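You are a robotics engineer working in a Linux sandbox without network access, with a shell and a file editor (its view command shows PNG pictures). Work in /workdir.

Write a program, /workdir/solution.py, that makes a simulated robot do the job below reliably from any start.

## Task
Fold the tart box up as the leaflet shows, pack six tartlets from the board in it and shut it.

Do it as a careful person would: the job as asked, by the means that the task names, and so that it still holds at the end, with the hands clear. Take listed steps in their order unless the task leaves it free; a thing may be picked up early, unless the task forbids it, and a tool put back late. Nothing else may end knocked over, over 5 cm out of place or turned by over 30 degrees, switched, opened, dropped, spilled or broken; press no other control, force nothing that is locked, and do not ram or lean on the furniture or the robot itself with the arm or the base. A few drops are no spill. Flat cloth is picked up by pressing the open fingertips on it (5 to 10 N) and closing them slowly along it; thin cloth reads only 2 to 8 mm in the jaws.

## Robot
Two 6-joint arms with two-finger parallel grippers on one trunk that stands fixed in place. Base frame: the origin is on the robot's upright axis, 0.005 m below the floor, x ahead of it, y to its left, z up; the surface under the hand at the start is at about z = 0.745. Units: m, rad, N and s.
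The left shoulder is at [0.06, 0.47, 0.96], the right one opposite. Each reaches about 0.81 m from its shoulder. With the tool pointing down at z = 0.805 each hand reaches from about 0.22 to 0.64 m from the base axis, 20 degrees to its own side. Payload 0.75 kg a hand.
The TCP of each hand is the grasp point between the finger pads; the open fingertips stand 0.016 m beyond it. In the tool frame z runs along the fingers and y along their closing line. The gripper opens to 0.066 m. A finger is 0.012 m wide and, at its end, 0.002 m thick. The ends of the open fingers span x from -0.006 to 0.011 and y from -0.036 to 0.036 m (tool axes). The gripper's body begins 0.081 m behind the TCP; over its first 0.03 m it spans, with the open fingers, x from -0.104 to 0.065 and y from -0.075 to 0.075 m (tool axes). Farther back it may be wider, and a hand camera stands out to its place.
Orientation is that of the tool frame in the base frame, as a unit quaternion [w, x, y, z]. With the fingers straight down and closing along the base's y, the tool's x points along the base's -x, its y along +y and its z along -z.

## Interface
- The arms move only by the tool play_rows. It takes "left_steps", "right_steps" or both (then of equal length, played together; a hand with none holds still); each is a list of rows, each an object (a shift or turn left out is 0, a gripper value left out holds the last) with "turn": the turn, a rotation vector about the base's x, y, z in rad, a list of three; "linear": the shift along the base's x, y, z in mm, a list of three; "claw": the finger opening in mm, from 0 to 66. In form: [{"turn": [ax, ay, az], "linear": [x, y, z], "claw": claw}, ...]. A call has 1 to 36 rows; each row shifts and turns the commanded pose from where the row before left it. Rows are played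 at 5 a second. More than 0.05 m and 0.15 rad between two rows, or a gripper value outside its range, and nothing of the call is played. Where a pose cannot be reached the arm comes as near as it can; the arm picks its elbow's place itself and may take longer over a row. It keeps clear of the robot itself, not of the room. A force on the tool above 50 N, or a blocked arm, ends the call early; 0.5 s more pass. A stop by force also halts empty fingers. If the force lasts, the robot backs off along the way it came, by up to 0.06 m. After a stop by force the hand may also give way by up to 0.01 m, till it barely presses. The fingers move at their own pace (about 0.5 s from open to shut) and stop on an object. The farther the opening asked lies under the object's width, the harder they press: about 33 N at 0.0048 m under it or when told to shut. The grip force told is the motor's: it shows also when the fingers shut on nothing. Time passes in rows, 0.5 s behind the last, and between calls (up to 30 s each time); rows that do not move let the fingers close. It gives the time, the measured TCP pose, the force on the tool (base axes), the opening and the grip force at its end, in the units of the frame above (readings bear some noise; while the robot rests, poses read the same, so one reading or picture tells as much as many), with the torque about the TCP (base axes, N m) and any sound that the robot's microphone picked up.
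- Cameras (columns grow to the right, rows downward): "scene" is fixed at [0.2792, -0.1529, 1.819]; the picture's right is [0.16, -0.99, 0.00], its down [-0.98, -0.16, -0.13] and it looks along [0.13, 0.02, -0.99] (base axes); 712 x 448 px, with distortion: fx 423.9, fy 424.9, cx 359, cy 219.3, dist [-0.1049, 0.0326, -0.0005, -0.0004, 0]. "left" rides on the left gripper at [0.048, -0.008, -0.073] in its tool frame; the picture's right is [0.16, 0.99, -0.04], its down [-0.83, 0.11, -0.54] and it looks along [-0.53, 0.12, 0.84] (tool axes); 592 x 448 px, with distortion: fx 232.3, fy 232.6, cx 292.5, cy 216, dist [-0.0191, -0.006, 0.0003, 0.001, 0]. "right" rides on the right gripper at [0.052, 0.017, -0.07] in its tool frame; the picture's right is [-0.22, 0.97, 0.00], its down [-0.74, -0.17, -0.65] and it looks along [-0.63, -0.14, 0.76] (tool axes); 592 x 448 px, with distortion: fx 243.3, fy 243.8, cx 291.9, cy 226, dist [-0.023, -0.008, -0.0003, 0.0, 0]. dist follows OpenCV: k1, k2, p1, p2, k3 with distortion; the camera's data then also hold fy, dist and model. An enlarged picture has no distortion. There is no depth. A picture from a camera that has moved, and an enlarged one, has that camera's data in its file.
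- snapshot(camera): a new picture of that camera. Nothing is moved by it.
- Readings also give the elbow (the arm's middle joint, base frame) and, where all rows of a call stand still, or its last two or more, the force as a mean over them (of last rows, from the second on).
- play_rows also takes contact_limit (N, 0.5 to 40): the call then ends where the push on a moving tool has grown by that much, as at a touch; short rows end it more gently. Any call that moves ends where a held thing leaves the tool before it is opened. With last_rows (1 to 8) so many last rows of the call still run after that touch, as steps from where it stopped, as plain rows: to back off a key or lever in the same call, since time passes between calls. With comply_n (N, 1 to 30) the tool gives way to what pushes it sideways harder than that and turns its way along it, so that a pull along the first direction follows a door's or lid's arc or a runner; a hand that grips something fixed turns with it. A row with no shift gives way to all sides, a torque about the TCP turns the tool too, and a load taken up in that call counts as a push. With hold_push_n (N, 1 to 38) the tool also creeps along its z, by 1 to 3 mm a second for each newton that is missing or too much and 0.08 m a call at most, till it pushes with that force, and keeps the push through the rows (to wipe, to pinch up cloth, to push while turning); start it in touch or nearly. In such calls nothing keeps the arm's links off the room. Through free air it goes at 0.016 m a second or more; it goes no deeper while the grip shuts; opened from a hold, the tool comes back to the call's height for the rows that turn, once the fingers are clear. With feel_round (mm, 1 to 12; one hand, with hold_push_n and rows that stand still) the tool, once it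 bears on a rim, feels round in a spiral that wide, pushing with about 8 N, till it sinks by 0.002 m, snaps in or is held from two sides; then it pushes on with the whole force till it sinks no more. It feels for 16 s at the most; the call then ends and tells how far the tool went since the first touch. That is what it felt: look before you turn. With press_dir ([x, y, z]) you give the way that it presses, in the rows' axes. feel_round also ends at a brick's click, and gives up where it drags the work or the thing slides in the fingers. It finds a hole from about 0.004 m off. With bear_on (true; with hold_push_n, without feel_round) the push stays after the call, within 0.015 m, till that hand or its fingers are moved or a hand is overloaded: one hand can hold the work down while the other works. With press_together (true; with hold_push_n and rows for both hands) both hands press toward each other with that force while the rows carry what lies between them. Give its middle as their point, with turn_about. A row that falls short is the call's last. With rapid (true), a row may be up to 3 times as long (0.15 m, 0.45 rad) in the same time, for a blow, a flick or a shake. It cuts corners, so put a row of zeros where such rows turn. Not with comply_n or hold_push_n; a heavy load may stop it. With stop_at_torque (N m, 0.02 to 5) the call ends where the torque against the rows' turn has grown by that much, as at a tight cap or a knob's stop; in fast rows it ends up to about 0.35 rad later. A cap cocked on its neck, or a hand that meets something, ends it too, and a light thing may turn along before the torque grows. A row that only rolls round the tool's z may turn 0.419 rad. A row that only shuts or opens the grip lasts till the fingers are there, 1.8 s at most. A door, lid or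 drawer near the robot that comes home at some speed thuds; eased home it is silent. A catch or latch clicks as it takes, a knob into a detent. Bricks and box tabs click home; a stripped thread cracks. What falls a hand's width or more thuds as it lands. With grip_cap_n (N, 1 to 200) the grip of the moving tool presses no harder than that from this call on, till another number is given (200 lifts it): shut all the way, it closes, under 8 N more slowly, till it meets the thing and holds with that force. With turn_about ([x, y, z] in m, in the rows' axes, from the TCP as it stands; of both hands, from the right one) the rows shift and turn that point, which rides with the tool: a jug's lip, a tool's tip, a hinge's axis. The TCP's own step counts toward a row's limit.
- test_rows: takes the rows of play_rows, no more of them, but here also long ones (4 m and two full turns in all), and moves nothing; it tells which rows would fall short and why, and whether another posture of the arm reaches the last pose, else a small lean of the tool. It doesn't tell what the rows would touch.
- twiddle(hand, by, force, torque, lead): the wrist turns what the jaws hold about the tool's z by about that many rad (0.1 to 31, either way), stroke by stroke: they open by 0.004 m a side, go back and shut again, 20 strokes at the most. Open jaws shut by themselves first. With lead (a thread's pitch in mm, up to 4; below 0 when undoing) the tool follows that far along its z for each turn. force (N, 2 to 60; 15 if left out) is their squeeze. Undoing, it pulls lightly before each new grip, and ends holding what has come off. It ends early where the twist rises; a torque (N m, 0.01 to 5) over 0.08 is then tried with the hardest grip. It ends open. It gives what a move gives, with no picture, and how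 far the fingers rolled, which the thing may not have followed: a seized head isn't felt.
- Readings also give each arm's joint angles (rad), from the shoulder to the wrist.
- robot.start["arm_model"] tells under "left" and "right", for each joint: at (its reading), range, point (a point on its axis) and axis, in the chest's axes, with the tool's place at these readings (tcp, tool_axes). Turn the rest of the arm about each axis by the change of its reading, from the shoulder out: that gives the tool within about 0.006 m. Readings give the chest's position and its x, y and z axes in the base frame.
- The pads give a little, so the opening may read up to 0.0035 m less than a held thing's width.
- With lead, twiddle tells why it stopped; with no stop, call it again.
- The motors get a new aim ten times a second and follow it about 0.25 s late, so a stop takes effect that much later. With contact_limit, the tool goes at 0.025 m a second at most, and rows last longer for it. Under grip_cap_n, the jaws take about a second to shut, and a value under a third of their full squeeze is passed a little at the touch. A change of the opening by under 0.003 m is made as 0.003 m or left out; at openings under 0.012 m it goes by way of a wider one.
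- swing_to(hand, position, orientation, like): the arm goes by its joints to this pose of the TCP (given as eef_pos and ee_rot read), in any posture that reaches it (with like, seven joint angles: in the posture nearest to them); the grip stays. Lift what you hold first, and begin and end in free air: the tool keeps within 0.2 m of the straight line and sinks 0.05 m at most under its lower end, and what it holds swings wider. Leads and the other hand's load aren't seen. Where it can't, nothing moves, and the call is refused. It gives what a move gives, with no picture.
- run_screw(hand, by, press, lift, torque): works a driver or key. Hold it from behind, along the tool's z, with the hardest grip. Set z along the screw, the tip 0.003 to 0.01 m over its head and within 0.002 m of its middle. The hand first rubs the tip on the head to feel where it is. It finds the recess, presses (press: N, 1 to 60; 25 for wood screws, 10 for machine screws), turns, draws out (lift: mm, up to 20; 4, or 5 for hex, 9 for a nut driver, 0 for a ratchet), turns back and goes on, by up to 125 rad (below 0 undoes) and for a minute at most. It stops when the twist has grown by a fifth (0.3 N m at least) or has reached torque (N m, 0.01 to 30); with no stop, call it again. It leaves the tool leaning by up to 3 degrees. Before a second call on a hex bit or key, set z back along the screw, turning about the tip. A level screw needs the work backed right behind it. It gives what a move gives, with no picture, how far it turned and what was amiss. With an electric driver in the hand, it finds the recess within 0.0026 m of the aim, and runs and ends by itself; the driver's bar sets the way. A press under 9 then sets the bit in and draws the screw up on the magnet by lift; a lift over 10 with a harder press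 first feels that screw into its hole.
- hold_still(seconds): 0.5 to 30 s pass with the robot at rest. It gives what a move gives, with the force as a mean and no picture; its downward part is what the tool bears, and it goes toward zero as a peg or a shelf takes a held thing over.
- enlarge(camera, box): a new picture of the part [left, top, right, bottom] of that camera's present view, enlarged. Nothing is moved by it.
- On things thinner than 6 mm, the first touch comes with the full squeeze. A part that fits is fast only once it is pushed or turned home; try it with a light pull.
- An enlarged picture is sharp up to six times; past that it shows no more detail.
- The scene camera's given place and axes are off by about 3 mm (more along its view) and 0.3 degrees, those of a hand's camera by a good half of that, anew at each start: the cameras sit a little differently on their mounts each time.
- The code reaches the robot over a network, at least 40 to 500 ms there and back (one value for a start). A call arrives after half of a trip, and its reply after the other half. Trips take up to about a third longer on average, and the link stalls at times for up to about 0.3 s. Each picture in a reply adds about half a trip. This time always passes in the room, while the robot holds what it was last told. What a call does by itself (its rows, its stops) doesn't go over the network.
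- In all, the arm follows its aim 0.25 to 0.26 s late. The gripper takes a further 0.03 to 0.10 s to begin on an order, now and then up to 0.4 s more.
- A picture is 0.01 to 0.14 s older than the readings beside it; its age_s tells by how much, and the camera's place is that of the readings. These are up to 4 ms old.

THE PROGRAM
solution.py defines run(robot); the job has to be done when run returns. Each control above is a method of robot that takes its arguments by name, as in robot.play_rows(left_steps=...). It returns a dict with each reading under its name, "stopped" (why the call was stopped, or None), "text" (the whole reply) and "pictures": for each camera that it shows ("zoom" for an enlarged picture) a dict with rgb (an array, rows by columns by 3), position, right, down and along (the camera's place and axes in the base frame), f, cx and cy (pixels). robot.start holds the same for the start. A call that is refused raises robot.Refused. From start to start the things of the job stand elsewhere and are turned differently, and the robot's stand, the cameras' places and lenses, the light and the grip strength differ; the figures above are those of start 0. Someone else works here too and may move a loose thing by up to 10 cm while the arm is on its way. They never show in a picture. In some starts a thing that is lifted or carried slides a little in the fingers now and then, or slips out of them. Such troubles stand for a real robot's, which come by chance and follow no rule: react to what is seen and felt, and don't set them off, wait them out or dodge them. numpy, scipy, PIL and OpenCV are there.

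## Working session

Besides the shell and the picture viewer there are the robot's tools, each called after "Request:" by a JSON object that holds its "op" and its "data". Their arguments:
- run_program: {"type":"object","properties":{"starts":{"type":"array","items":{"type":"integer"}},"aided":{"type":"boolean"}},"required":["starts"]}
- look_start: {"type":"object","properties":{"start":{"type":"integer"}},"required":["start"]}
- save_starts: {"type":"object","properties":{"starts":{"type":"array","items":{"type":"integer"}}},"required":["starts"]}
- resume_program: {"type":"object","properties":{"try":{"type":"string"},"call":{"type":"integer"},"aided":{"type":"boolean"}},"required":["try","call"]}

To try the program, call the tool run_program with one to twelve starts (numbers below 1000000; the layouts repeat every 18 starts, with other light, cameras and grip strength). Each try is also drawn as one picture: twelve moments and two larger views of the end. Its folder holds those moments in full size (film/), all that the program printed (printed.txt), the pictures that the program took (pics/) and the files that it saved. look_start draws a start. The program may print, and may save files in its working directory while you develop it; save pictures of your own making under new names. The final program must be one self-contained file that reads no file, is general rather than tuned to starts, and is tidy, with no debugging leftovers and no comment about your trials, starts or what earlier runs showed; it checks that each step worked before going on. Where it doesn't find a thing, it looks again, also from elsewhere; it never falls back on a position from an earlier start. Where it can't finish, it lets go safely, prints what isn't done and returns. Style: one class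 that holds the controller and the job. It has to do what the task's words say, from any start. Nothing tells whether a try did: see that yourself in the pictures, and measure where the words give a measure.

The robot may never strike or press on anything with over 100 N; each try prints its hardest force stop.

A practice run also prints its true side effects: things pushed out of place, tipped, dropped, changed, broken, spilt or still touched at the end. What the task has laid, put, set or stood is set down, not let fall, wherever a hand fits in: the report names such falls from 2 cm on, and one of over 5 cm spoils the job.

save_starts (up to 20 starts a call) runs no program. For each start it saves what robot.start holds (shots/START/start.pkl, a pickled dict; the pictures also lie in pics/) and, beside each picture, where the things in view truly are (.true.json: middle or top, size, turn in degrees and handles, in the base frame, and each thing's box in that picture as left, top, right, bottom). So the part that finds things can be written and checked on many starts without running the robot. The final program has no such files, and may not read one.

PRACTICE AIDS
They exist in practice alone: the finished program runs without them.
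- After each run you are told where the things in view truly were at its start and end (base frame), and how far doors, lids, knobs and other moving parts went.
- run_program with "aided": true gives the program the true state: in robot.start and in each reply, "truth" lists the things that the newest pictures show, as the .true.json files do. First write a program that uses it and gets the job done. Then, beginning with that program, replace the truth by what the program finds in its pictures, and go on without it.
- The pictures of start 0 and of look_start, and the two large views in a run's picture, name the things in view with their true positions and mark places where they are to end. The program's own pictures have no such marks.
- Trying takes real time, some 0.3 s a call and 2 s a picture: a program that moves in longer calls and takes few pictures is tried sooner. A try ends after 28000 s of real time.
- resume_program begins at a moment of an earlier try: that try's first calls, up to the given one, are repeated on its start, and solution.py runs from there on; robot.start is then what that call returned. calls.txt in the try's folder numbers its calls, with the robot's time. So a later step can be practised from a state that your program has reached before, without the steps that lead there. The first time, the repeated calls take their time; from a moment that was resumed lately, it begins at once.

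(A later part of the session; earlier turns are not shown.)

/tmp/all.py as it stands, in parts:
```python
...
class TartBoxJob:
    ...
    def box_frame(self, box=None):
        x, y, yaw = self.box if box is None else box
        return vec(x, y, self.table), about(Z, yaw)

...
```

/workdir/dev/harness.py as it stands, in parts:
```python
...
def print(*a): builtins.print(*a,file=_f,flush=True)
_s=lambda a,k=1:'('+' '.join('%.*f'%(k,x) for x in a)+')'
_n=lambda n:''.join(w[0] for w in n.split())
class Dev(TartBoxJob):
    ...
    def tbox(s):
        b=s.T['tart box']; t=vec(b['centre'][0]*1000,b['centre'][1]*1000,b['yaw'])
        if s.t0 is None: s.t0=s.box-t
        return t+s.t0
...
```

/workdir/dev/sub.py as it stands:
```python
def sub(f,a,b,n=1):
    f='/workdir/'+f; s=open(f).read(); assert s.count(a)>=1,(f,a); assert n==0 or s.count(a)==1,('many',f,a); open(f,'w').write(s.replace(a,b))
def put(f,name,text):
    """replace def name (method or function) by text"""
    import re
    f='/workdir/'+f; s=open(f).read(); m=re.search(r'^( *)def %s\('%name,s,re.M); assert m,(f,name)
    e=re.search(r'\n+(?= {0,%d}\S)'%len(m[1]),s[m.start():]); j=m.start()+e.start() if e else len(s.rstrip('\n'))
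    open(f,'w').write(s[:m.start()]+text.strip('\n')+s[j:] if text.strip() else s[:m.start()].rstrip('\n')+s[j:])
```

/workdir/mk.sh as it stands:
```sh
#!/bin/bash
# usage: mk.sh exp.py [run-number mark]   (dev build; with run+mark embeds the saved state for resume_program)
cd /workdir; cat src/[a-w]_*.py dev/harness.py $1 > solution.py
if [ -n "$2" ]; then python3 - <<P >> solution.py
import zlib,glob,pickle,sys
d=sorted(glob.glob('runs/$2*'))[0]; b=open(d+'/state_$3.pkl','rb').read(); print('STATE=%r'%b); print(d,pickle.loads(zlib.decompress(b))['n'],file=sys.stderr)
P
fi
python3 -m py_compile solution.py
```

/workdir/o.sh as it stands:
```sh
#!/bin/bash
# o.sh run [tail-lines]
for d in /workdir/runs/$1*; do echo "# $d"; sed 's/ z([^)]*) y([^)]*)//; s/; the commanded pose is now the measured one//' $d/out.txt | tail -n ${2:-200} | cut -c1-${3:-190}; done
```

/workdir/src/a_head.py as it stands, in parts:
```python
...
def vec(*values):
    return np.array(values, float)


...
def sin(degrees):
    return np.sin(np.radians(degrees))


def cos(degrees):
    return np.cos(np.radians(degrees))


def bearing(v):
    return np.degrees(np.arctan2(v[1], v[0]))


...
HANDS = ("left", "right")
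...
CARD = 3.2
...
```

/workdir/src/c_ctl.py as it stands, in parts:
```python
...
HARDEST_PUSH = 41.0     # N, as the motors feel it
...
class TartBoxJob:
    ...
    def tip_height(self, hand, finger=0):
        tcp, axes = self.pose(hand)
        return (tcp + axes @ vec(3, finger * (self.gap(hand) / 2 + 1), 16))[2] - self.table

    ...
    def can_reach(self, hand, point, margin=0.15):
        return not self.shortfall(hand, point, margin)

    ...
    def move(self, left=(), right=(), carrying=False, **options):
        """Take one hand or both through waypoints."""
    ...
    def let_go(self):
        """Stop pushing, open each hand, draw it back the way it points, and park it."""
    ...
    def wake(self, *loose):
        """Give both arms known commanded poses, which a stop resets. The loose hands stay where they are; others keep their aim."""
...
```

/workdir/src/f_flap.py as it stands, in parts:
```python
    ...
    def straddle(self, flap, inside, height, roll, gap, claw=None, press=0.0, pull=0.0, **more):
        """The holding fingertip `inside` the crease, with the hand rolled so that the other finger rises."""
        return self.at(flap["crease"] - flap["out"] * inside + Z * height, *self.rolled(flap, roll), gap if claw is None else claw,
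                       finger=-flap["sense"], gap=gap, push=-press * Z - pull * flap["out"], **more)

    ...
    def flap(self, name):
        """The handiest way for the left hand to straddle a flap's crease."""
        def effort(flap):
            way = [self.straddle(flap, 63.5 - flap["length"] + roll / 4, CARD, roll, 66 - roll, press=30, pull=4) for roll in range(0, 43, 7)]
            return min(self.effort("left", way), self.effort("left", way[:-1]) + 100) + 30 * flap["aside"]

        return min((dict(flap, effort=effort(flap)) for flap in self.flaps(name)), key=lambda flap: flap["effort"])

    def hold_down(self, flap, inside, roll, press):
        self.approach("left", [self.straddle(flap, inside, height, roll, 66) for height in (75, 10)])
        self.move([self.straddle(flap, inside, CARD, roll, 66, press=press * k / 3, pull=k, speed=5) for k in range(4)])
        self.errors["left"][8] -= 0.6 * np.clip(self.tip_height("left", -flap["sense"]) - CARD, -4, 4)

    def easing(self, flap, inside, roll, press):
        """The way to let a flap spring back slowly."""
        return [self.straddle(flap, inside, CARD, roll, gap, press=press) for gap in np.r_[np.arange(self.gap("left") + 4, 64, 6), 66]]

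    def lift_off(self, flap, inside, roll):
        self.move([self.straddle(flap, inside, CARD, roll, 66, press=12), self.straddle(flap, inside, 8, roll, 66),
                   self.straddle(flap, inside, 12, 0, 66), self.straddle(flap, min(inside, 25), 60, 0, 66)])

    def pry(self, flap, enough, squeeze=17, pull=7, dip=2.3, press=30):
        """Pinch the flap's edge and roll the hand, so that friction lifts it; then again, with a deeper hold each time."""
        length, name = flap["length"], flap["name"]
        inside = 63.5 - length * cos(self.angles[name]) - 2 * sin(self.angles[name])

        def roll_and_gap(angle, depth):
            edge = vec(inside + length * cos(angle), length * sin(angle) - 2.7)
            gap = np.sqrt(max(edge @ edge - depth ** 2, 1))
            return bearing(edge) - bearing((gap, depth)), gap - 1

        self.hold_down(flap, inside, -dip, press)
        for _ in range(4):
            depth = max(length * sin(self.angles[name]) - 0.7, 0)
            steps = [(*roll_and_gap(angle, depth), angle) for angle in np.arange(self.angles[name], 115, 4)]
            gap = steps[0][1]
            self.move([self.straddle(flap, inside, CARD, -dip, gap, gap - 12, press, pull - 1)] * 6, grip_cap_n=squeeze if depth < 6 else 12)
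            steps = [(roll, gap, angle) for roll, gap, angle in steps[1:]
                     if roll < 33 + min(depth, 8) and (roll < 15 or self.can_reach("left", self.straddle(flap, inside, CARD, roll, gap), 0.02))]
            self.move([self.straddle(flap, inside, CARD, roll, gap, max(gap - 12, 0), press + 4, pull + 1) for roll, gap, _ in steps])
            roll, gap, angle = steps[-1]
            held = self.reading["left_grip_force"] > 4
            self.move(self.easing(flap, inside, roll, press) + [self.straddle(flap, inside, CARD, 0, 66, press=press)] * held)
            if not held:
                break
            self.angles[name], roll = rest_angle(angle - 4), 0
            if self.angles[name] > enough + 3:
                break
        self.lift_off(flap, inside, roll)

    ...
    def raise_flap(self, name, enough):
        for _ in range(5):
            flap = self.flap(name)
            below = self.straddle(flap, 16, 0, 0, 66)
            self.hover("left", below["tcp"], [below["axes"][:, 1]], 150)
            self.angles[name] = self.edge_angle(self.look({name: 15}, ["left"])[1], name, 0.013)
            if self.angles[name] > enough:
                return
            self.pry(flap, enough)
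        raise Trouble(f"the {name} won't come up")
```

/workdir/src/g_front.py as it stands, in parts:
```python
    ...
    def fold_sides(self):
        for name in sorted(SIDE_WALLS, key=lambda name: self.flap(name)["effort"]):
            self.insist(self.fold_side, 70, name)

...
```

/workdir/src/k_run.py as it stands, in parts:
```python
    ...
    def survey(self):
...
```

```bash
cd /workdir && ./o.sh 123 20 400
```

```text
# /workdir/runs/123_start207
rs in16.3 sq17 pu7 dip2.3 pr30: zA2.2 zB-0.3 g58.0/15 |4 z-0.2 g57.8 |7 z-0.0 g55.9 |11 z-0.1 g55.4 |14 z-0.1 g54.0 |0 z12.9 g48.5 rest 0 (-0.0 -2.0 1.0)
rs in16.3 sq17 pu7 dip4 pr30: zA2.3 zB-0.8 g51.8/4 |3 z-0.5 g50.5 rest 1 (0.0 0.0 0.0)
rs in16.3 sq24 pu8 dip2.3 pr30: zA2.4 zB0.2 g55.0/14 |4 z-0.9 g54.8 |8 z-0.7 g54.7 |12 z-0.9 g54.4 |15 z-0.6 g54.2 |18 z-0.4 g52.4 rest 2 (-1.0 -2.0 0.0)
rs in8 sq17 pu7 dip2.8 pr30: zA2.5 zB-0.0 g48.8/15 |6 z-1.9 g48.6 |10 z-1.8 g47.0 |13 z-1.8 g46.7 |16 z-1.4 g46.1 rest 4 (-1.0 -1.0 1.0)
rs in8 sq24 pu8 dip3.5 pr30: zA2.4 zB-0.2 g45.8/14 |8 z-2.7 g45.6 |11 z-2.9 g45.4 |14 z-3.0 g45.4 |17 z-2.3 g44.8 rest 4 (-2.0 -3.0 0.0)
== mark end 87 t=189
```

```bash
cd /workdir && cat > dev/x4.py <<'E'
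AIDED=False; HARDEST_PUSH=48
def probe(g,flap,squeeze,pull,dip,press,under=12,top=32):
    L,name=flap['length'],flap['name']; g.quiet=True; inside=63.5-L; g.vigour['left']=1
    g.hold_down(flap,inside,-dip,press-4); B=g.box_frame()[1]
    def rg(a):
        e=vec(inside+L*cos(a),L*sin(a)-2.7); return bearing(e),np.linalg.norm(e)-1
    gap=rg(0)[1]
    g.move([g.straddle(flap,inside,CARD,-dip,gap,gap-8,press-4,pull-1)]*6,grip_cap_n=12)
    st=lambda:' g%.1f/%.0f F%s'%(g.gap('left'),g.reading['left_grip_force'],_s((g.reading['left_contact_force']@B)@np.c_[flap['out'],Z],0))
    o='%s sq%g pu%g dip%g pr%g: zA%.1f zB%.1f'%(_n(name),squeeze,pull,dip,press,g.tip_height('left',-flap['sense']),g.tip_height('left',flap['sense']))+st()
    for k,aa in enumerate(((2,4),(8,12),(16,20),(24,28),(32,36))):
        g.move([g.straddle(flap,inside,CARD,*rg(a),rg(a)[1]-(under if k else 8),press,pull) for a in aa],grip_cap_n=squeeze if k else 12)
        roll=rg(aa[-1])[0]
        th=g.T[name]['now']; o+=' |%.0f'%th+st()
        if th>top or g.reading['left_grip_force']<4: break
    g.move(g.easing(flap,inside,roll,30)); g.lift_off(flap,inside,roll)
    print(o,'rest %.0f'%g.T[name]['now'],_s(g.tbox()-g.box)); g.box=g.tbox()
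def exp(g):
    for n in ('right side','right lid wing','left lid wing','left side','lid flap'):
        f=g.flap(n); print(n,round(f['effort']))
        if f['effort']<300:
            try: probe(g,f,22,10,2.3,43,16)
            except Trouble as t: print(t); g.let_go()
E
./mk.sh dev/x4.py 122_start207 cal
```

```text
runs/122_start207 40
```

Request:
{"op": "resume_program", "data": {"try": "122_start207", "call": 40, "aided": true}}

```text
start 207: the program ran to its end; ended at 116 s after 18 calls; force stops 0; side effects: none; picture: runs/124_start207/film.png
truly, at the start (base frame, m): tart box middle [0.326, 0.29, 0.748], turned 47.0 degrees; tartlet middle [0.468, -0.172, 0.77], turned -65.0 degrees; tart box inside top [0.325, 0.291, 0.75], turned 47.0 degrees; tartlet middle [0.392, -0.136, 0.77], turned -102.0 degrees; tartlet middle [0.35, 0.015, 0.77], turned 51.0 degrees; tartlet middle [0.444, 0.023, 0.77], turned 145.0 degrees; tartlet middle [0.36, -0.053, 0.77], turned -118.0 degrees; tartlet middle [0.455, -0.051, 0.77], turned -67.0 degrees; board middle [0.42, -0.068, 0.753], turned -177.0 degrees; tart box front wall middle [0.407, 0.214, 0.748], turned to -0.0 degrees (shut 90.0, open 0.0); tart box wall top middle [0.427, 0.196, 0.748], turned to -0.0 degrees (shut 90.0, open 0.0); tart box right front ear middle [0.49, 0.301, 0.748], turned to -0.0 degrees (shut 90.0, open 0.0); tart box right side middle [0.408, 0.378, 0.748], turned to 0.0 degrees (shut 90.0, open 0.0); tart box inner wall middle [0.446, 0.178, 0.748], turned to 0.0 degrees (shut 90.0, open 0.0); box leaflet middle [0.65, 0.335, 0.88], turned -64.0 degrees; tart box left front ear middle [0.327, 0.125, 0.748], turned to -0.0 degrees (shut 90.0, open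 0.0)
truly, at the end (base frame, m): tart box middle [0.324, 0.288, 0.748], turned 47.0 degrees; tartlet middle [0.468, -0.172, 0.77], turned -65.0 degrees; tart box inside top [0.323, 0.289, 0.75], turned 47.0 degrees; tartlet middle [0.392, -0.136, 0.77], turned -102.0 degrees; tartlet middle [0.35, 0.015, 0.77], turned 51.0 degrees; tartlet middle [0.444, 0.023, 0.77], turned 145.0 degrees; tartlet middle [0.36, -0.053, 0.77], turned -118.0 degrees; tartlet middle [0.455, -0.051, 0.77], turned -67.0 degrees; tart box left side middle [0.242, 0.2, 0.748], turned to 0.0 degrees (shut 90.0, open 0.0); tart box left front ear middle [0.325, 0.124, 0.748], turned to 0.1 degrees (shut 90.0, open 0.0); tart box left back ear middle [0.162, 0.275, 0.748], turned to 0.0 degrees (shut 90.0, open 0.0); tart box front wall middle [0.405, 0.213, 0.749], turned to 0.4 degrees (shut 90.0, open 0.0); tart box back wall middle [0.244, 0.363, 0.748], turned to 0.0 degrees (shut 90.0, open 0.0); tart box wall top middle [0.425, 0.194, 0.749], turned to 0.0 degrees (shut 90.0, open 0.0); tart box inner wall middle [0.444, 0.176, 0.749], turned to -0.0 degrees (shut 90.0, open 0.0); tart box right side middle [0.406, 0.376, 0.748], turned to 0.2 degrees (shut 90.0, open 0.0)
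truly, parts that move: tart box front wall turns from 90 (shut) to 0 (open) degrees: -0 at the start, -0 to 0.5 on the way, 0.4 at the end; tart box wall top turns from 90 (shut) to 0 (open) degrees: -0 at the start, -0 to -0 on the way, 0 at the end; tart box right front ear turns from 90 (shut) to 0 (open) degrees: -0 at the start, -0 to -0 on the way, 0 at the end; tart box right side turns from 90 (shut) to 0 (open) degrees: 0 at the start, 0 to 10.9 on the way, 0.2 at the end; tart box inner wall turns from 90 (shut) to 0 (open) degrees: 0 at the start, 0 to 0 on the way, -0 at the end; tart box left front ear turns from 90 (shut) to 0 (open) degrees: -0 at the start, -0 to 0.1 on the way, 0.1 at the end; tart box right lid wing turns from 90 (shut) to 0 (open) degrees: 0 at the start, 0 to 0 on the way, 0 at the end; tart box right back ear turns from 90 (shut) to 0 (open) degrees: 0 at the start, 0 to 0 on the way, 0 at the end
```

```bash
cd /workdir && ./o.sh 124 20 400
```

```text
# /workdir/runs/124_start207
right side 17
rs sq22 pu10 dip2.3 pr43: zA2.3 zB-0.4 g65.5/10 F(15 40) |3 g62.2/10 F(13 36) |11 g56.5/16 F(16 27) |0 g42.8/0 F(10 26) rest 0 (-3.0 -3.0 0.0)
right lid wing 713
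left lid wing 2144
left side 20
ls sq22 pu10 dip2.3 pr43: zA2.8 zB0.2 g60.2/9 F(7 40) |3 g60.1/10 F(10 38) |11 g54.8/15 F(12 32) |0 g43.0/0 F(10 28) rest 0 (1.0 1.0 0.0)
lid flap 1735
== mark end 58 t=116
```

```bash
cd /workdir && cat > dev/x4.py <<'E'
AIDED=False; HARDEST_PUSH=48
def probe(g,flap,squeeze,pull,dip,press,top=12):
    L,name=flap['length'],flap['name']; g.quiet=True; inside=63.5-L; g.vigour['left']=1
    g.hold_down(flap,inside,-dip,12); B=g.box_frame()[1]
    def rg(a):
        e=vec(inside+L*cos(a),L*sin(a)-2.7); return bearing(e),np.linalg.norm(e)-1
    gap=rg(0)[1]
    g.move([g.straddle(flap,inside,CARD,-dip,gap,48,12,1)]*8,grip_cap_n=min(squeeze,6))
    st=lambda:' g%.1f/%.1f F%s'%(g.gap('left'),g.reading['left_grip_force'],_s((g.reading['left_contact_force']@B)@np.c_[flap['out'],Z],0))
    o='%s se%d sk%d sq%g pu%g pr%g: zA%.1f zB%.1f'%(_n(name),flap['sense'],flap['skew'],squeeze,pull,press,g.tip_height('left',-flap['sense']),g.tip_height('left',flap['sense']))+st()
    g.move([g.straddle(flap,inside,CARD,*rg(2),48,12,1),g.straddle(flap,inside,CARD,*rg(2),48,press,pull)])
    last=''
    for a in np.arange(2,30,1.5):
        g.move([g.straddle(flap,inside,CARD,*rg(a),48,press,pull)]*(1+3*(a==2)),grip_cap_n=squeeze)
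        roll=rg(a)[0]
        th=g.T[name]['now']
        if g.gap('left')<50: break
        last=' |%.1f'%th+st()
        if a==2: o+=last
        if th>top: last+=' TOP'; break
    g.move(g.easing(flap,inside,roll,30)); g.lift_off(flap,inside,roll)
    print(o+last,'rest %.0f'%g.T[name]['now'],_s(g.tbox()-g.box,0)); g.box=g.tbox()
def exp(g):
    f=g.flap('right side')
    for v in ((5,0),(5,7),(8,0),(8,7),(11,0),(11,7)): probe(g,f,*v,2.3,32)
    for sk in (0,12,-12,24):
        if sk!=f['skew']: probe(g,dict(f,skew=sk),8,0,2.3,32)
    probe(g,f,8,0,1.2,32)
E
./mk.sh dev/x4.py 122_start207 cal
```

```text
runs/122_start207 40
```

Request:
{"op": "resume_program", "data": {"try": "122_start207", "call": 40, "aided": true}}

```text
start 207: the program ran to its end; ended at 282 s after 124 calls; force stops 0; side effects: tart box right side is still touched; picture: runs/125_start207/film.png
truly, at the start (base frame, m): tart box middle [0.326, 0.29, 0.748], turned 47.0 degrees; tartlet middle [0.468, -0.172, 0.77], turned -65.0 degrees; tart box inside top [0.325, 0.291, 0.75], turned 47.0 degrees; tartlet middle [0.392, -0.136, 0.77], turned -102.0 degrees; tartlet middle [0.35, 0.015, 0.77], turned 51.0 degrees; tartlet middle [0.444, 0.023, 0.77], turned 145.0 degrees; tartlet middle [0.36, -0.053, 0.77], turned -118.0 degrees; tartlet middle [0.455, -0.051, 0.77], turned -67.0 degrees; board middle [0.42, -0.068, 0.753], turned -177.0 degrees; tart box front wall middle [0.407, 0.214, 0.748], turned to -0.0 degrees (shut 90.0, open 0.0); tart box wall top middle [0.427, 0.196, 0.748], turned to -0.0 degrees (shut 90.0, open 0.0); tart box right front ear middle [0.49, 0.301, 0.748], turned to -0.0 degrees (shut 90.0, open 0.0); tart box right side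 middle [0.408, 0.378, 0.748], turned to 0.0 degrees (shut 90.0, open 0.0); tart box inner wall middle [0.446, 0.178, 0.748], turned to 0.0 degrees (shut 90.0, open 0.0); box leaflet middle [0.65, 0.335, 0.88], turned -64.0 degrees; tart box left front ear middle [0.327, 0.125, 0.748], turned to -0.0 degrees (shut 90.0, open 0.0)
truly, at the end (base frame, m): tart box middle [0.325, 0.288, 0.748], turned 48.0 degrees; tartlet middle [0.468, -0.172, 0.77], turned -65.0 degrees; tart box inside top [0.323, 0.289, 0.75], turned 48.0 degrees; tartlet middle [0.392, -0.136, 0.77], turned -102.0 degrees; tartlet middle [0.35, 0.015, 0.77], turned 51.0 degrees; tartlet middle [0.444, 0.023, 0.77], turned 145.0 degrees; tartlet middle [0.36, -0.053, 0.77], turned -118.0 degrees; tartlet middle [0.455, -0.051, 0.77], turned -67.0 degrees; tart box right side middle [0.405, 0.377, 0.748], turned to -0.0 degrees (shut 90.0, open 0.0); tart box right back ear middle [0.324, 0.45, 0.749], turned to 0.7 degrees (shut 90.0, open 0.0); tart box right front ear middle [0.488, 0.301, 0.748], turned to 0.1 degrees (shut 90.0, open 0.0); tart box back wall middle [0.243, 0.362, 0.748], turned to 0.0 degrees (shut 90.0, open 0.0); tart box front wall middle [0.406, 0.214, 0.748], turned to 0.0 degrees (shut 90.0, open 0.0); tart box wall top middle [0.426, 0.196, 0.748], turned to -0.0 degrees (shut 90.0, open 0.0); tart box inner wall middle [0.446, 0.178, 0.748], turned to -0.0 degrees (shut 90.0, open 0.0); tart box right lid wing middle [0.236, 0.516, 0.748], turned to 0.0 degrees (shut 90.0, open 0.0)
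truly, parts that move: tart box front wall turns from 90 (shut) to 0 (open) degrees: -0 at the start, -0 to -0 on the way, 0 at the end; tart box wall top turns from 90 (shut) to 0 (open) degrees: -0 at the start, -0 to -0 on the way, -0 at the end; tart box right front ear turns from 90 (shut) to 0 (open) degrees: -0 at the start, -0 to 0.1 on the way, 0.1 at the end; tart box right side turns from 90 (shut) to 0 (open) degrees: 0 at the start, -0.1 to 12.5 on the way, -0 at the end; tart box inner wall turns from 90 (shut) to 0 (open) degrees: 0 at the start, 0 to 0 on the way, -0 at the end; tart box left front ear turns from 90 (shut) to 0 (open) degrees: -0 at the start, -0 to -0 on the way, -0 at the end; tart box right lid wing turns from 90 (shut) to 0 (open) degrees: 0 at the start, 0 to 0 on the way, 0 at the end; tart box right back ear turns from 90 (shut) to 0 (open) degrees: 0 at the start, 0 to 0.7 on the way, 0.7 at the end
```

```bash
cd /workdir && ./o.sh 125 20 400
```

```text
# /workdir/runs/125_start207
rs se1 sk0 sq5 pu0 pr32: zA2.2 zB-0.3 g62.2/4.3 F(4 13) |1.6 g62.2/3.6 F(3 24) |0.8 g57.0/0.0 F(3 27) rest 1 (-0 -0 0)
rs se1 sk0 sq5 pu7 pr32: zA3.1 zB0.7 g58.1/5.7 F(5 10) |2.5 g58.0/5.0 F(10 22) |10.1 g57.7/3.9 F(12 21) rest 0 (0 -1 0)
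rs se1 sk0 sq8 pu0 pr32: zA2.9 zB0.4 g61.0/5.1 F(3 14) |1.5 g60.6/9.6 F(4 24) |0.0 g53.6/0.0 F(2 29) rest 0 (0 0 0)
rs se1 sk0 sq8 pu7 pr32: zA3.2 zB0.8 g60.1/4.0 F(4 13) |1.8 g59.9/6.8 F(12 23) |12.1 g59.5/5.9 F(11 22) TOP rest 0 (0 0 1)
rs se1 sk0 sq11 pu0 pr32: zA3.1 zB0.6 g59.5/5.2 F(5 14) |1.5 g59.4/9.4 F(4 26) |10.6 g58.9/9.4 F(4 26) rest 0 (0 0 0)
rs se1 sk0 sq11 pu7 pr32: zA3.3 zB1.0 g59.8/5.6 F(4 11) |1.8 g59.5/9.9 F(10 24) |12.5 g59.0/8.9 F(9 25) TOP rest 0 (-1 -1 0)
rs se1 sk12 sq8 pu0 pr32: zA3.6 zB1.4 g59.3/5.1 F(4 10) |1.0 g58.9/9.3 F(5 22) |7.9 g58.4/7.9 F(7 22) rest 0 (0 0 0)
rs se1 sk-12 sq8 pu0 pr32: zA3.3 zB1.1 g59.0/7.0 F(5 15) |1.4 g58.7/5.9 F(5 22) |8.0 g58.6/5.1 F(5 26) rest 0 (0 0 0)
TROUBLE the left arm can't reach there ['run', 'exp', 'probe', 'move', 'move1', 'move', 'path']
== mark end 164 t=282
```

```bash
cd /workdir && python3 - <<'P'
s=open('dev/x4.py').read()
s=s[:s.index('def exp')].replace("np.arange(2,30,1.5)","np.arange(2,45,3)").replace("if a==2: o+=last","o+=last+' z%.1f'%(g.tip_height('left',flap['sense'])-L*sin(th)); last=''")
s+='''def exp(g):
    probe(g,g.flap('right side'),11,8,2.3,34,35)
    probe(g,g.flap('left side'),14,10,2.3,38,35)
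'''
open('dev/x4.py','w').write(s)
P
./mk.sh dev/x4.py 122_start207 cal
```

```text
runs/122_start207 40
```

Request:
{"op": "resume_program", "data": {"try": "122_start207", "call": 40, "aided": true}}

```text
start 207: the program ran to its end; ended at 121 s after 26 calls; force stops 0; side effects: none; picture: runs/126_start207/film.png
truly, at the start (base frame, m): tart box middle [0.326, 0.29, 0.748], turned 47.0 degrees; tartlet middle [0.468, -0.172, 0.77], turned -65.0 degrees; tart box inside top [0.325, 0.291, 0.75], turned 47.0 degrees; tartlet middle [0.392, -0.136, 0.77], turned -102.0 degrees; tartlet middle [0.35, 0.015, 0.77], turned 51.0 degrees; tartlet middle [0.444, 0.023, 0.77], turned 145.0 degrees; tartlet middle [0.36, -0.053, 0.77], turned -118.0 degrees; tartlet middle [0.455, -0.051, 0.77], turned -67.0 degrees; board middle [0.42, -0.068, 0.753], turned -177.0 degrees; tart box front wall middle [0.407, 0.214, 0.748], turned to -0.0 degrees (shut 90.0, open 0.0); tart box wall top middle [0.427, 0.196, 0.748], turned to -0.0 degrees (shut 90.0, open 0.0); tart box right front ear middle [0.49, 0.301, 0.748], turned to -0.0 degrees (shut 90.0, open 0.0); tart box right side middle [0.408, 0.378, 0.748], turned to 0.0 degrees (shut 90.0, open 0.0); tart box inner wall middle [0.446, 0.178, 0.748], turned to 0.0 degrees (shut 90.0, open 0.0); box leaflet middle [0.65, 0.335, 0.88], turned -64.0 degrees; tart box left front ear middle [0.327, 0.125, 0.748], turned to -0.0 degrees (shut 90.0, open 0.0)
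truly, at the end (base frame, m): tart box middle [0.326, 0.29, 0.748], turned 47.0 degrees; tartlet middle [0.468, -0.172, 0.77], turned -65.0 degrees; tart box inside top [0.325, 0.291, 0.75], turned 47.0 degrees; tartlet middle [0.392, -0.136, 0.77], turned -102.0 degrees; tartlet middle [0.35, 0.015, 0.77], turned 51.0 degrees; tartlet middle [0.444, 0.023, 0.77], turned 145.0 degrees; tartlet middle [0.36, -0.053, 0.77], turned -118.0 degrees; tartlet middle [0.455, -0.051, 0.77], turned -67.0 degrees; tart box left side middle [0.245, 0.202, 0.748], turned to 0.0 degrees (shut 90.0, open 0.0); tart box left front ear middle [0.327, 0.125, 0.748], turned to 0.0 degrees (shut 90.0, open 0.0); tart box left back ear middle [0.164, 0.276, 0.748], turned to 0.0 degrees (shut 90.0, open 0.0); tart box front wall middle [0.407, 0.214, 0.748], turned to 0.0 degrees (shut 90.0, open 0.0); tart box back wall middle [0.246, 0.365, 0.748], turned to 0.0 degrees (shut 90.0, open 0.0); tart box wall top middle [0.427, 0.196, 0.748], turned to -0.0 degrees (shut 90.0, open 0.0); tart box inner wall middle [0.446, 0.178, 0.748], turned to -0.0 degrees (shut 90.0, open 0.0); tart box right side middle [0.408, 0.378, 0.748], turned to 0.0 degrees (shut 90.0, open 0.0)
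truly, parts that move: tart box front wall turns from 90 (shut) to 0 (open) degrees: -0 at the start, -0 to -0 on the way, 0 at the end; tart box wall top turns from 90 (shut) to 0 (open) degrees: -0 at the start, -0 to -0 on the way, -0 at the end; tart box right front ear turns from 90 (shut) to 0 (open) degrees: -0 at the start, -0 to -0 on the way, -0 at the end; tart box right side turns from 90 (shut) to 0 (open) degrees: 0 at the start, 0 to 12.5 on the way, 0 at the end; tart box inner wall turns from 90 (shut) to 0 (open) degrees: 0 at the start, 0 to 0 on the way, -0 at the end; tart box left front ear turns from 90 (shut) to 0 (open) degrees: -0 at the start, -0 to -0 on the way, 0 at the end; tart box right lid wing turns from 90 (shut) to 0 (open) degrees: 0 at the start, 0 to 0 on the way, 0 at the end; tart box right back ear turns from 90 (shut) to 0 (open) degrees: 0 at the start, 0 to 0 on the way, 0 at the end
```

```bash
cd /workdir && ./o.sh 126 20 700
```

```text
# /workdir/runs/126_start207
rs se1 sk0 sq11 pu8 pr34: zA2.6 zB-0.1 g61.1/4.2 F(4 10) |1.6 g60.8/9.8 F(12 27) z-0.4 |3.9 g60.8/9.2 F(11 26) z-0.5 |6.9 g60.6/8.6 F(12 27) z-0.6 |10.2 g60.5/9.8 F(10 28) z-0.2 |12.5 g60.2/8.8 F(12 25) z-0.4 rest 0 (-0 -1 0)
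ls se-1 sk12 sq14 pu10 pr38: zA3.1 zB0.8 g58.9/6.0 F(2 13) |1.6 g58.4/13.0 F(12 26) z0.8 |3.7 g58.3/12.2 F(12 27) z0.7 |6.9 g58.2/11.6 F(11 26) z0.8 |9.6 g58.0/11.8 F(11 29) z0.7 |12.5 g57.6/12.1 F(10 24) z0.6 rest 0 (0 1 0)
== mark end 66 t=121
```

```bash
cd /workdir && for d in runs/111_* runs/122_*; do echo -n "${d##*_start}: tr$(grep -c '^transfer' $d/out.txt) left$(grep -c 'left the tool' $d/out.txt) first:$(grep -m2 ' pry:' $d/out.txt | tail -1 | grep -o 'g[0-9.]*/.*' | sed 's/box=([^)]*)//') $(grep -m3 ' pry:' $d/out.txt | tail -1 | grep -o ' [rl]s=.*'); "; done; echo
```

```text
102: tr7 left4 first:g41.1/0  ls=16 ; 119: tr6 left6 first:g50.7/11  rs=39  rs=18; 142: tr6 left0 first:g55.5/15  ls=43  ls=21; 146: tr6 left6 first:g54.9/15 ls=43  ls=21; 152: tr6 left2 first:g46.2/3  ls=35  ls=17; 156: tr0 left1 first:g56.8/15 ls=43  ls=21; 158: tr6 left7 first:g49.3/11  rs=37  rs=18; 177: tr6 left4 first:g51.0/13  ls=39  ls=19; 36: tr60 left5 first:g49.0/11  ls=37  ls=16; 52: tr8 left11 first:g44.0/0  ls=14 ; 53: tr8 left4 first:g49.3/11  rs=37  rs=18; 58: tr7 left8 first:g51.3/12  rs=39  rs=18; 200: tr6 left9 first:g56.8/16 ls=44  ls=21; 201: tr6 left6 first:g57.2/15 ls=44  ls=21; 202: tr7 left9 first:g42.2/0  rs=15 ; 203: tr6 left10 first:g55.4/15 rs=42  rs=20; 204: tr7 left8 first:g55.9/15 ls=43  ls=21; 205: tr6 left9 first:g55.9/16  rs=42  rs=20; 206: tr6 left12 first:g56.0/13  ls=42  ls=20; 207: tr0 left1 first:g47.0/0  ; 208: tr0 left0 first:g57.1/15 rs=44  rs=22; 209: tr7 left7 first:g43.5/0  rs=7 ; 210: tr6 left7 first:g56.8/16 rs=44  rs=21; 211: tr8 left1 first:g55.9/14 rs=44  rs=22; 
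```

```bash
cd /workdir && python3 - <<'P'
s=open('dev/x4.py').read()
s=s[:s.index('def exp')].replace("np.arange(2,45,3)","np.r_[2,6,10,13:20,22:45:3]").replace("o+=last+' z%.1f'%(g.tip_height('left',flap['sense'])-L*sin(th));","o+=last*bool(a>12);")
s+='''def exp(g):
    probe(g,g.flap('right side'),7,12,2.3,46,24)
    probe(g,g.flap('left side'),17,14,2.3,50,35)
    probe(g,g.flap('right side'),14,12,2.3,46,35)
'''
open('dev/x4.py','w').write(s.replace('HARDEST_PUSH=48','HARDEST_PUSH=56'))
P
./mk.sh dev/x4.py 122_start207 cal
```

```text
runs/122_start207 40
```

Request:
{"op": "resume_program", "data": {"try": "122_start207", "call": 40, "aided": true}}

```text
start 207: the program ran to its end; ended at 117 s after 25 calls; force stops 1, the hardest at 54 N; side effects: none; picture: runs/127_start207/film.png
truly, at the start (base frame, m): tart box middle [0.326, 0.29, 0.748], turned 47.0 degrees; tartlet middle [0.468, -0.172, 0.77], turned -65.0 degrees; tart box inside top [0.325, 0.291, 0.75], turned 47.0 degrees; tartlet middle [0.392, -0.136, 0.77], turned -102.0 degrees; tartlet middle [0.35, 0.015, 0.77], turned 51.0 degrees; tartlet middle [0.444, 0.023, 0.77], turned 145.0 degrees; tartlet middle [0.36, -0.053, 0.77], turned -118.0 degrees; tartlet middle [0.455, -0.051, 0.77], turned -67.0 degrees; board middle [0.42, -0.068, 0.753], turned -177.0 degrees; tart box front wall middle [0.407, 0.214, 0.748], turned to -0.0 degrees (shut 90.0, open 0.0); tart box wall top middle [0.427, 0.196, 0.748], turned to -0.0 degrees (shut 90.0, open 0.0); tart box right front ear middle [0.49, 0.301, 0.748], turned to -0.0 degrees (shut 90.0, open 0.0); tart box right side middle [0.408, 0.378, 0.748], turned to 0.0 degrees (shut 90.0, open 0.0); tart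 box inner wall middle [0.446, 0.178, 0.748], turned to 0.0 degrees (shut 90.0, open 0.0); box leaflet middle [0.65, 0.335, 0.88], turned -64.0 degrees; tart box left front ear middle [0.327, 0.125, 0.748], turned to -0.0 degrees (shut 90.0, open 0.0)
truly, at the end (base frame, m): tart box middle [0.326, 0.289, 0.748], turned 47.0 degrees; tartlet middle [0.468, -0.172, 0.77], turned -65.0 degrees; tart box inside top [0.325, 0.291, 0.75], turned 47.0 degrees; tartlet middle [0.392, -0.136, 0.77], turned -102.0 degrees; tartlet middle [0.35, 0.015, 0.77], turned 51.0 degrees; tartlet middle [0.444, 0.023, 0.77], turned 145.0 degrees; tartlet middle [0.36, -0.053, 0.77], turned -118.0 degrees; tartlet middle [0.455, -0.051, 0.77], turned -67.0 degrees; tart box left side middle [0.245, 0.201, 0.749], turned to 1.0 degrees (shut 90.0, open 0.0); tart box left front ear middle [0.328, 0.125, 0.749], turned to -0.0 degrees (shut 90.0, open 0.0); tart box left back ear middle [0.164, 0.276, 0.749], turned to 0.0 degrees (shut 90.0, open 0.0); tart box front wall middle [0.407, 0.215, 0.748], turned to 0.0 degrees (shut 90.0, open 0.0); tart box back wall middle [0.245, 0.364, 0.748], turned to 0.0 degrees (shut 90.0, open 0.0); tart box wall top middle [0.427, 0.196, 0.748], turned to -0.0 degrees (shut 90.0, open 0.0); tart box inner wall middle [0.447, 0.179, 0.748], turned to -0.0 degrees (shut 90.0, open 0.0); tart box right side middle [0.408, 0.378, 0.748], turned to 0.0 degrees (shut 90.0, open 0.0)
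truly, parts that move: tart box front wall turns from 90 (shut) to 0 (open) degrees: -0 at the start, -0 to -0 on the way, 0 at the end; tart box wall top turns from 90 (shut) to 0 (open) degrees: -0 at the start, -0 to -0 on the way, -0 at the end; tart box right front ear turns from 90 (shut) to 0 (open) degrees: -0 at the start, -0 to -0 on the way, -0 at the end; tart box right side turns from 90 (shut) to 0 (open) degrees: 0 at the start, 0 to 14.9 on the way, 0 at the end; tart box inner wall turns from 90 (shut) to 0 (open) degrees: 0 at the start, 0 to 0 on the way, -0 at the end; tart box left front ear turns from 90 (shut) to 0 (open) degrees: -0 at the start, -0 to -0 on the way, -0 at the end; tart box right lid wing turns from 90 (shut) to 0 (open) degrees: 0 at the start, 0 to 0 on the way, 0 at the end; tart box right back ear turns from 90 (shut) to 0 (open) degrees: 0 at the start, 0 to 0 on the way, 0 at the end
```

```bash
cd /workdir && ./o.sh 127 20 700
```

```text
# /workdir/runs/127_start207
rs se1 sk0 sq7 pu12 pr46: zA2.2 zB-0.3 g61.4/5.5 F(5 12) |11.9 g60.7/6.4 F(15 42) |12.7 g60.7/6.7 F(15 40) |13.4 g60.6/5.9 F(14 41) |14.4 g60.6/6.1 F(14 41) |14.9 g60.5/5.8 F(14 42) |0.0 g50.8/0.0 F(10 38) rest 0 (-0 -1 0)
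  !! ['stopped in row 1 (left hand): the force on the tool passed its limit at 54 N (the readings are from after the stop)']
TROUBLE stopped in row 1 (left hand): the force on the tool passed its limit at 54 N (the readings are from after the stop) ['run', 'exp', 'probe', 'move', 'move1', 'move']
== mark end 65 t=117
```

```bash
cd /workdir && python3 - <<'P'
s=open('dev/x4.py').read()
s=s[:s.index('def exp')].replace("np.r_[2,6,10,13:20,22:45:3]","np.r_[2,6,10,14:22:2,22:45:3]")
s+='''def exp(g):
    probe(g,g.flap('right side'),13,14,2.3,46,35)
    probe(g,g.flap('left side'),18,14,2.3,40,35)
'''
open('dev/x4.py','w').write(s)
P
./mk.sh dev/x4.py 122_start207 cal
```

```text
runs/122_start207 40
```

Request:
{"op": "resume_program", "data": {"try": "122_start207", "call": 40, "aided": true}}

```text
start 207: the program ran to its end; ended at 130 s after 35 calls; force stops 0; side effects: none; picture: runs/128_start207/film.png
truly, at the start (base frame, m): tart box middle [0.326, 0.29, 0.748], turned 47.0 degrees; tartlet middle [0.468, -0.172, 0.77], turned -65.0 degrees; tart box inside top [0.325, 0.291, 0.75], turned 47.0 degrees; tartlet middle [0.392, -0.136, 0.77], turned -102.0 degrees; tartlet middle [0.35, 0.015, 0.77], turned 51.0 degrees; tartlet middle [0.444, 0.023, 0.77], turned 145.0 degrees; tartlet middle [0.36, -0.053, 0.77], turned -118.0 degrees; tartlet middle [0.455, -0.051, 0.77], turned -67.0 degrees; board middle [0.42, -0.068, 0.753], turned -177.0 degrees; tart box front wall middle [0.407, 0.214, 0.748], turned to -0.0 degrees (shut 90.0, open 0.0); tart box wall top middle [0.427, 0.196, 0.748], turned to -0.0 degrees (shut 90.0, open 0.0); tart box right front ear middle [0.49, 0.301, 0.748], turned to -0.0 degrees (shut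 90.0, open 0.0); tart box right side middle [0.408, 0.378, 0.748], turned to 0.0 degrees (shut 90.0, open 0.0); tart box inner wall middle [0.446, 0.178, 0.748], turned to 0.0 degrees (shut 90.0, open 0.0); box leaflet middle [0.65, 0.335, 0.88], turned -64.0 degrees; tart box left front ear middle [0.327, 0.125, 0.748], turned to -0.0 degrees (shut 90.0, open 0.0)
truly, at the end (base frame, m): tart box middle [0.326, 0.289, 0.748], turned 47.0 degrees; tartlet middle [0.468, -0.172, 0.77], turned -65.0 degrees; tart box inside top [0.325, 0.29, 0.75], turned 47.0 degrees; tartlet middle [0.392, -0.136, 0.77], turned -102.0 degrees; tartlet middle [0.35, 0.015, 0.77], turned 51.0 degrees; tartlet middle [0.444, 0.023, 0.77], turned 145.0 degrees; tartlet middle [0.36, -0.053, 0.77], turned -118.0 degrees; tartlet middle [0.455, -0.051, 0.77], turned -67.0 degrees; tart box left side middle [0.245, 0.201, 0.749], turned to 0.9 degrees (shut 90.0, open 0.0); tart box left front ear middle [0.327, 0.124, 0.749], turned to 0.0 degrees (shut 90.0, open 0.0); tart box left back ear middle [0.164, 0.275, 0.749], turned to 0.0 degrees (shut 90.0, open 0.0); tart box front wall middle [0.407, 0.214, 0.748], turned to 0.0 degrees (shut 90.0, open 0.0); tart box back wall middle [0.246, 0.364, 0.748], turned to 0.0 degrees (shut 90.0, open 0.0); tart box wall top middle [0.427, 0.196, 0.748], turned to -0.0 degrees (shut 90.0, open 0.0); tart box inner wall middle [0.446, 0.178, 0.748], turned to -0.0 degrees (shut 90.0, open 0.0); tart box right side middle [0.408, 0.377, 0.754], turned to 14.4 degrees (shut 90.0, open 0.0)
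truly, parts that move: tart box front wall turns from 90 (shut) to 0 (open) degrees: -0 at the start, -0 to -0 on the way, 0 at the end; tart box wall top turns from 90 (shut) to 0 (open) degrees: -0 at the start, -0 to -0 on the way, -0 at the end; tart box right front ear turns from 90 (shut) to 0 (open) degrees: -0 at the start, -0 to -0 on the way, -0 at the end; tart box right side turns from 90 (shut) to 0 (open) degrees: 0 at the start, 0 to 37.5 on the way, 14.4 at the end; tart box inner wall turns from 90 (shut) to 0 (open) degrees: 0 at the start, 0 to 0 on the way, -0 at the end; tart box left front ear turns from 90 (shut) to 0 (open) degrees: -0 at the start, -0 to -0 on the way, 0 at the end; tart box right lid wing turns from 90 (shut) to 0 (open) degrees: 0 at the start, 0 to 0 on the way, 0 at the end; tart box right back ear turns from 90 (shut) to 0 (open) degrees: 0 at the start, 0 to 0 on the way, 0 at the end
```

```bash
cd /workdir && ./o.sh 128 20 700
```

```text
# /workdir/runs/128_start207
rs se1 sk0 sq13 pu14 pr46: zA2.1 zB-0.3 g61.3/6.0 F(5 12) |12.7 g60.1/11.3 F(17 42) |14.6 g60.0/10.5 F(16 41) |16.8 g59.8/12.9 F(16 39) |18.4 g59.8/12.0 F(15 41) |20.7 g59.5/11.5 F(14 38) |23.3 g59.2/11.1 F(15 38) |26.6 g58.8/12.7 F(15 35) |29.4 g58.4/10.9 F(15 34) |32.4 g57.5/11.3 F(13 42) |35.0 g56.8/12.3 F(13 42) |37.5 g55.8/11.8 F(14 40) TOP rest 14 (-0 -2 0)
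ls se-1 sk12 sq18 pu14 pr40: zA3.2 zB0.8 g58.7/5.5 F(3 16) |12.2 g57.5/15.6 F(13 34) |14.2 g55.1/14.5 F(15 30) |15.3 g54.0/15.5 F(15 32) |16.6 g53.4/13.6 F(14 31) rest 1 (0 1 0)
== mark end 75 t=130
```

```bash
cd /workdir && python3 - <<'P'
exec(open('dev/sub.py').read())
sub('src/f_flap.py','''    def pry(self, flap, enough, squeeze=17, pull=7, dip=2.3, press=30):
        """Pinch the flap's edge and roll the hand, so that friction lifts it; then again, with a deeper hold each time."""
''','''    def pry(self, flap, enough, squeeze, dip=2.3):
        """Pinch the flap's edge and roll the hand, so that friction lifts it; then again, with a deeper hold each time.

        The holding finger presses hard and the hand pulls inwards, so that it is not the holding finger that slips.
        """
''')
sub('src/f_flap.py','''        self.hold_down(flap, inside, -dip, press)
        for _ in range(4):
            depth = max(length * sin(self.angles[name]) - 0.7, 0)
            steps = [(*roll_and_gap(angle, depth), angle) for angle in np.arange(self.angles[name], 115, 4)]
            gap = steps[0][1]
            self.move([self.straddle(flap, inside, CARD, -dip, gap, gap - 12, press, pull - 1)] * 6, grip_cap_n=squeeze if depth < 6 else 12)
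            steps = [(roll, gap, angle) for roll, gap, angle in steps[1:]
                     if roll < 33 + min(depth, 8) and (roll < 15 or self.can_reach("left", self.straddle(flap, inside, CARD, roll, gap), 0.02))]
            self.move([self.straddle(flap, inside, CARD, roll, gap, max(gap - 12, 0), press + 4, pull + 1) for roll, gap, _ in steps])
            roll, gap, angle = steps[-1]
            held = self.reading["left_grip_force"] > 4
            self.move(self.easing(flap, inside, roll, press) + [self.straddle(flap, inside, CARD, 0, 66, press=press)] * held)
''','''        def pinch(step, press, pull):
            return self.straddle(flap, inside, CARD, *step[:2], max(step[1] - 12, 0), press, pull)

        self.hold_down(flap, inside, -dip, 14)
        for _ in range(4):
            depth = max(length * sin(self.angles[name]) - 0.7, 0)
            steps = [(*roll_and_gap(angle, depth), angle) for angle in self.angles[name] + np.r_[0, 2:115 - self.angles[name]:4]]
            steps = [(roll, gap, angle) for roll, gap, angle in steps
                     if roll < 33 + min(depth, 8) and (roll < 15 or self.can_reach("left", self.straddle(flap, inside, CARD, roll, gap), 0.02))]
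            if depth < 6:
                self.move([pinch(steps[0], 14, 1)] * 8 + [pinch(steps[1], 14, 1), pinch(steps[1], 34, 10)], grip_cap_n=6)
                self.move([pinch(step, 42, 13) for step in steps[1:2] * 2 + steps[1:]], grip_cap_n=squeeze)
            else:
                self.move([pinch(steps[0], 30, 6)] * 6, grip_cap_n=12)
                self.move([pinch(step, 34, 8) for step in steps[1:]])
            roll, gap, angle = steps[-1]
            held = self.reading["left_grip_force"] > 4
            self.move(self.easing(flap, inside, roll, 30) + [self.straddle(flap, inside, CARD, 0, 66, press=30)] * held)
''')
sub('src/f_flap.py','''        for _ in range(5):
            flap = self.flap(name)''','''        for squeeze in (14, 12, 16, 11, 18):
            flap = self.flap(name)''')
sub('src/f_flap.py','self.pry(flap, enough)','self.pry(flap, enough, squeeze)')
P
cat > dev/x4.py <<'E'
AIDED=False
def exp(g):
    g.wake(*HANDS); g.survey(); g.fold_sides()
E
./mk.sh dev/x4.py
```

```text
(no output)
```

```bash
cd /workdir && sed -n '/mark be/,/mark back/p' runs/122_start211/out.txt | grep -v pry | cut -c1-150 | tail -14; sed -n 262,282p runs/122_start211/calls.txt | cut -c1-100
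```

```text
230 look (3 -1 -0) llw~62 520/223 box=0
edge llw 62.0 0.126
238 look (-1 1 -0) llw~127 317/106 llw=94
edge llw 95.0 0.248
241 look (0 0 0) lf~2 380/122 
edge lf 89.0 0.006
  !! ['stopped in row 1 (left hand): the held thing left the tool; the commanded pose is now the measured one']
256 look (0 -5 0) lf~61 353/129 box=0
edge lf 57.0 0.168
264 look (-0 0 -0) lf~66 308/95 lf=63
== mark flat 264 t=754
267 look (-2 -0 -0)  260/90 
277 look (4 -2 -0) bw~15 207/166 lf=54 l=20
== mark back 277 t=797
262 750.7 s play_rows
263 753.9 s play_rows
264 754.0 s enlarge
265 762.1 s play_rows
266 764.0 s play_rows
267 764.2 s enlarge
268 765.6 s play_rows
269 769.9 s play_rows
270 770.8 s play_rows
271 772.9 s play_rows
272 773.9 s play_rows
273 781.8 s play_rows
274 787.1 s play_rows
275 790.0 s play_rows
276 796.9 s play_rows
277 797.0 s enlarge
278 804.4 s play_rows
279 810.5 s play_rows
280 815.8 s play_rows
281 815.9 s enlarge
282 816.7 s enlarge
```

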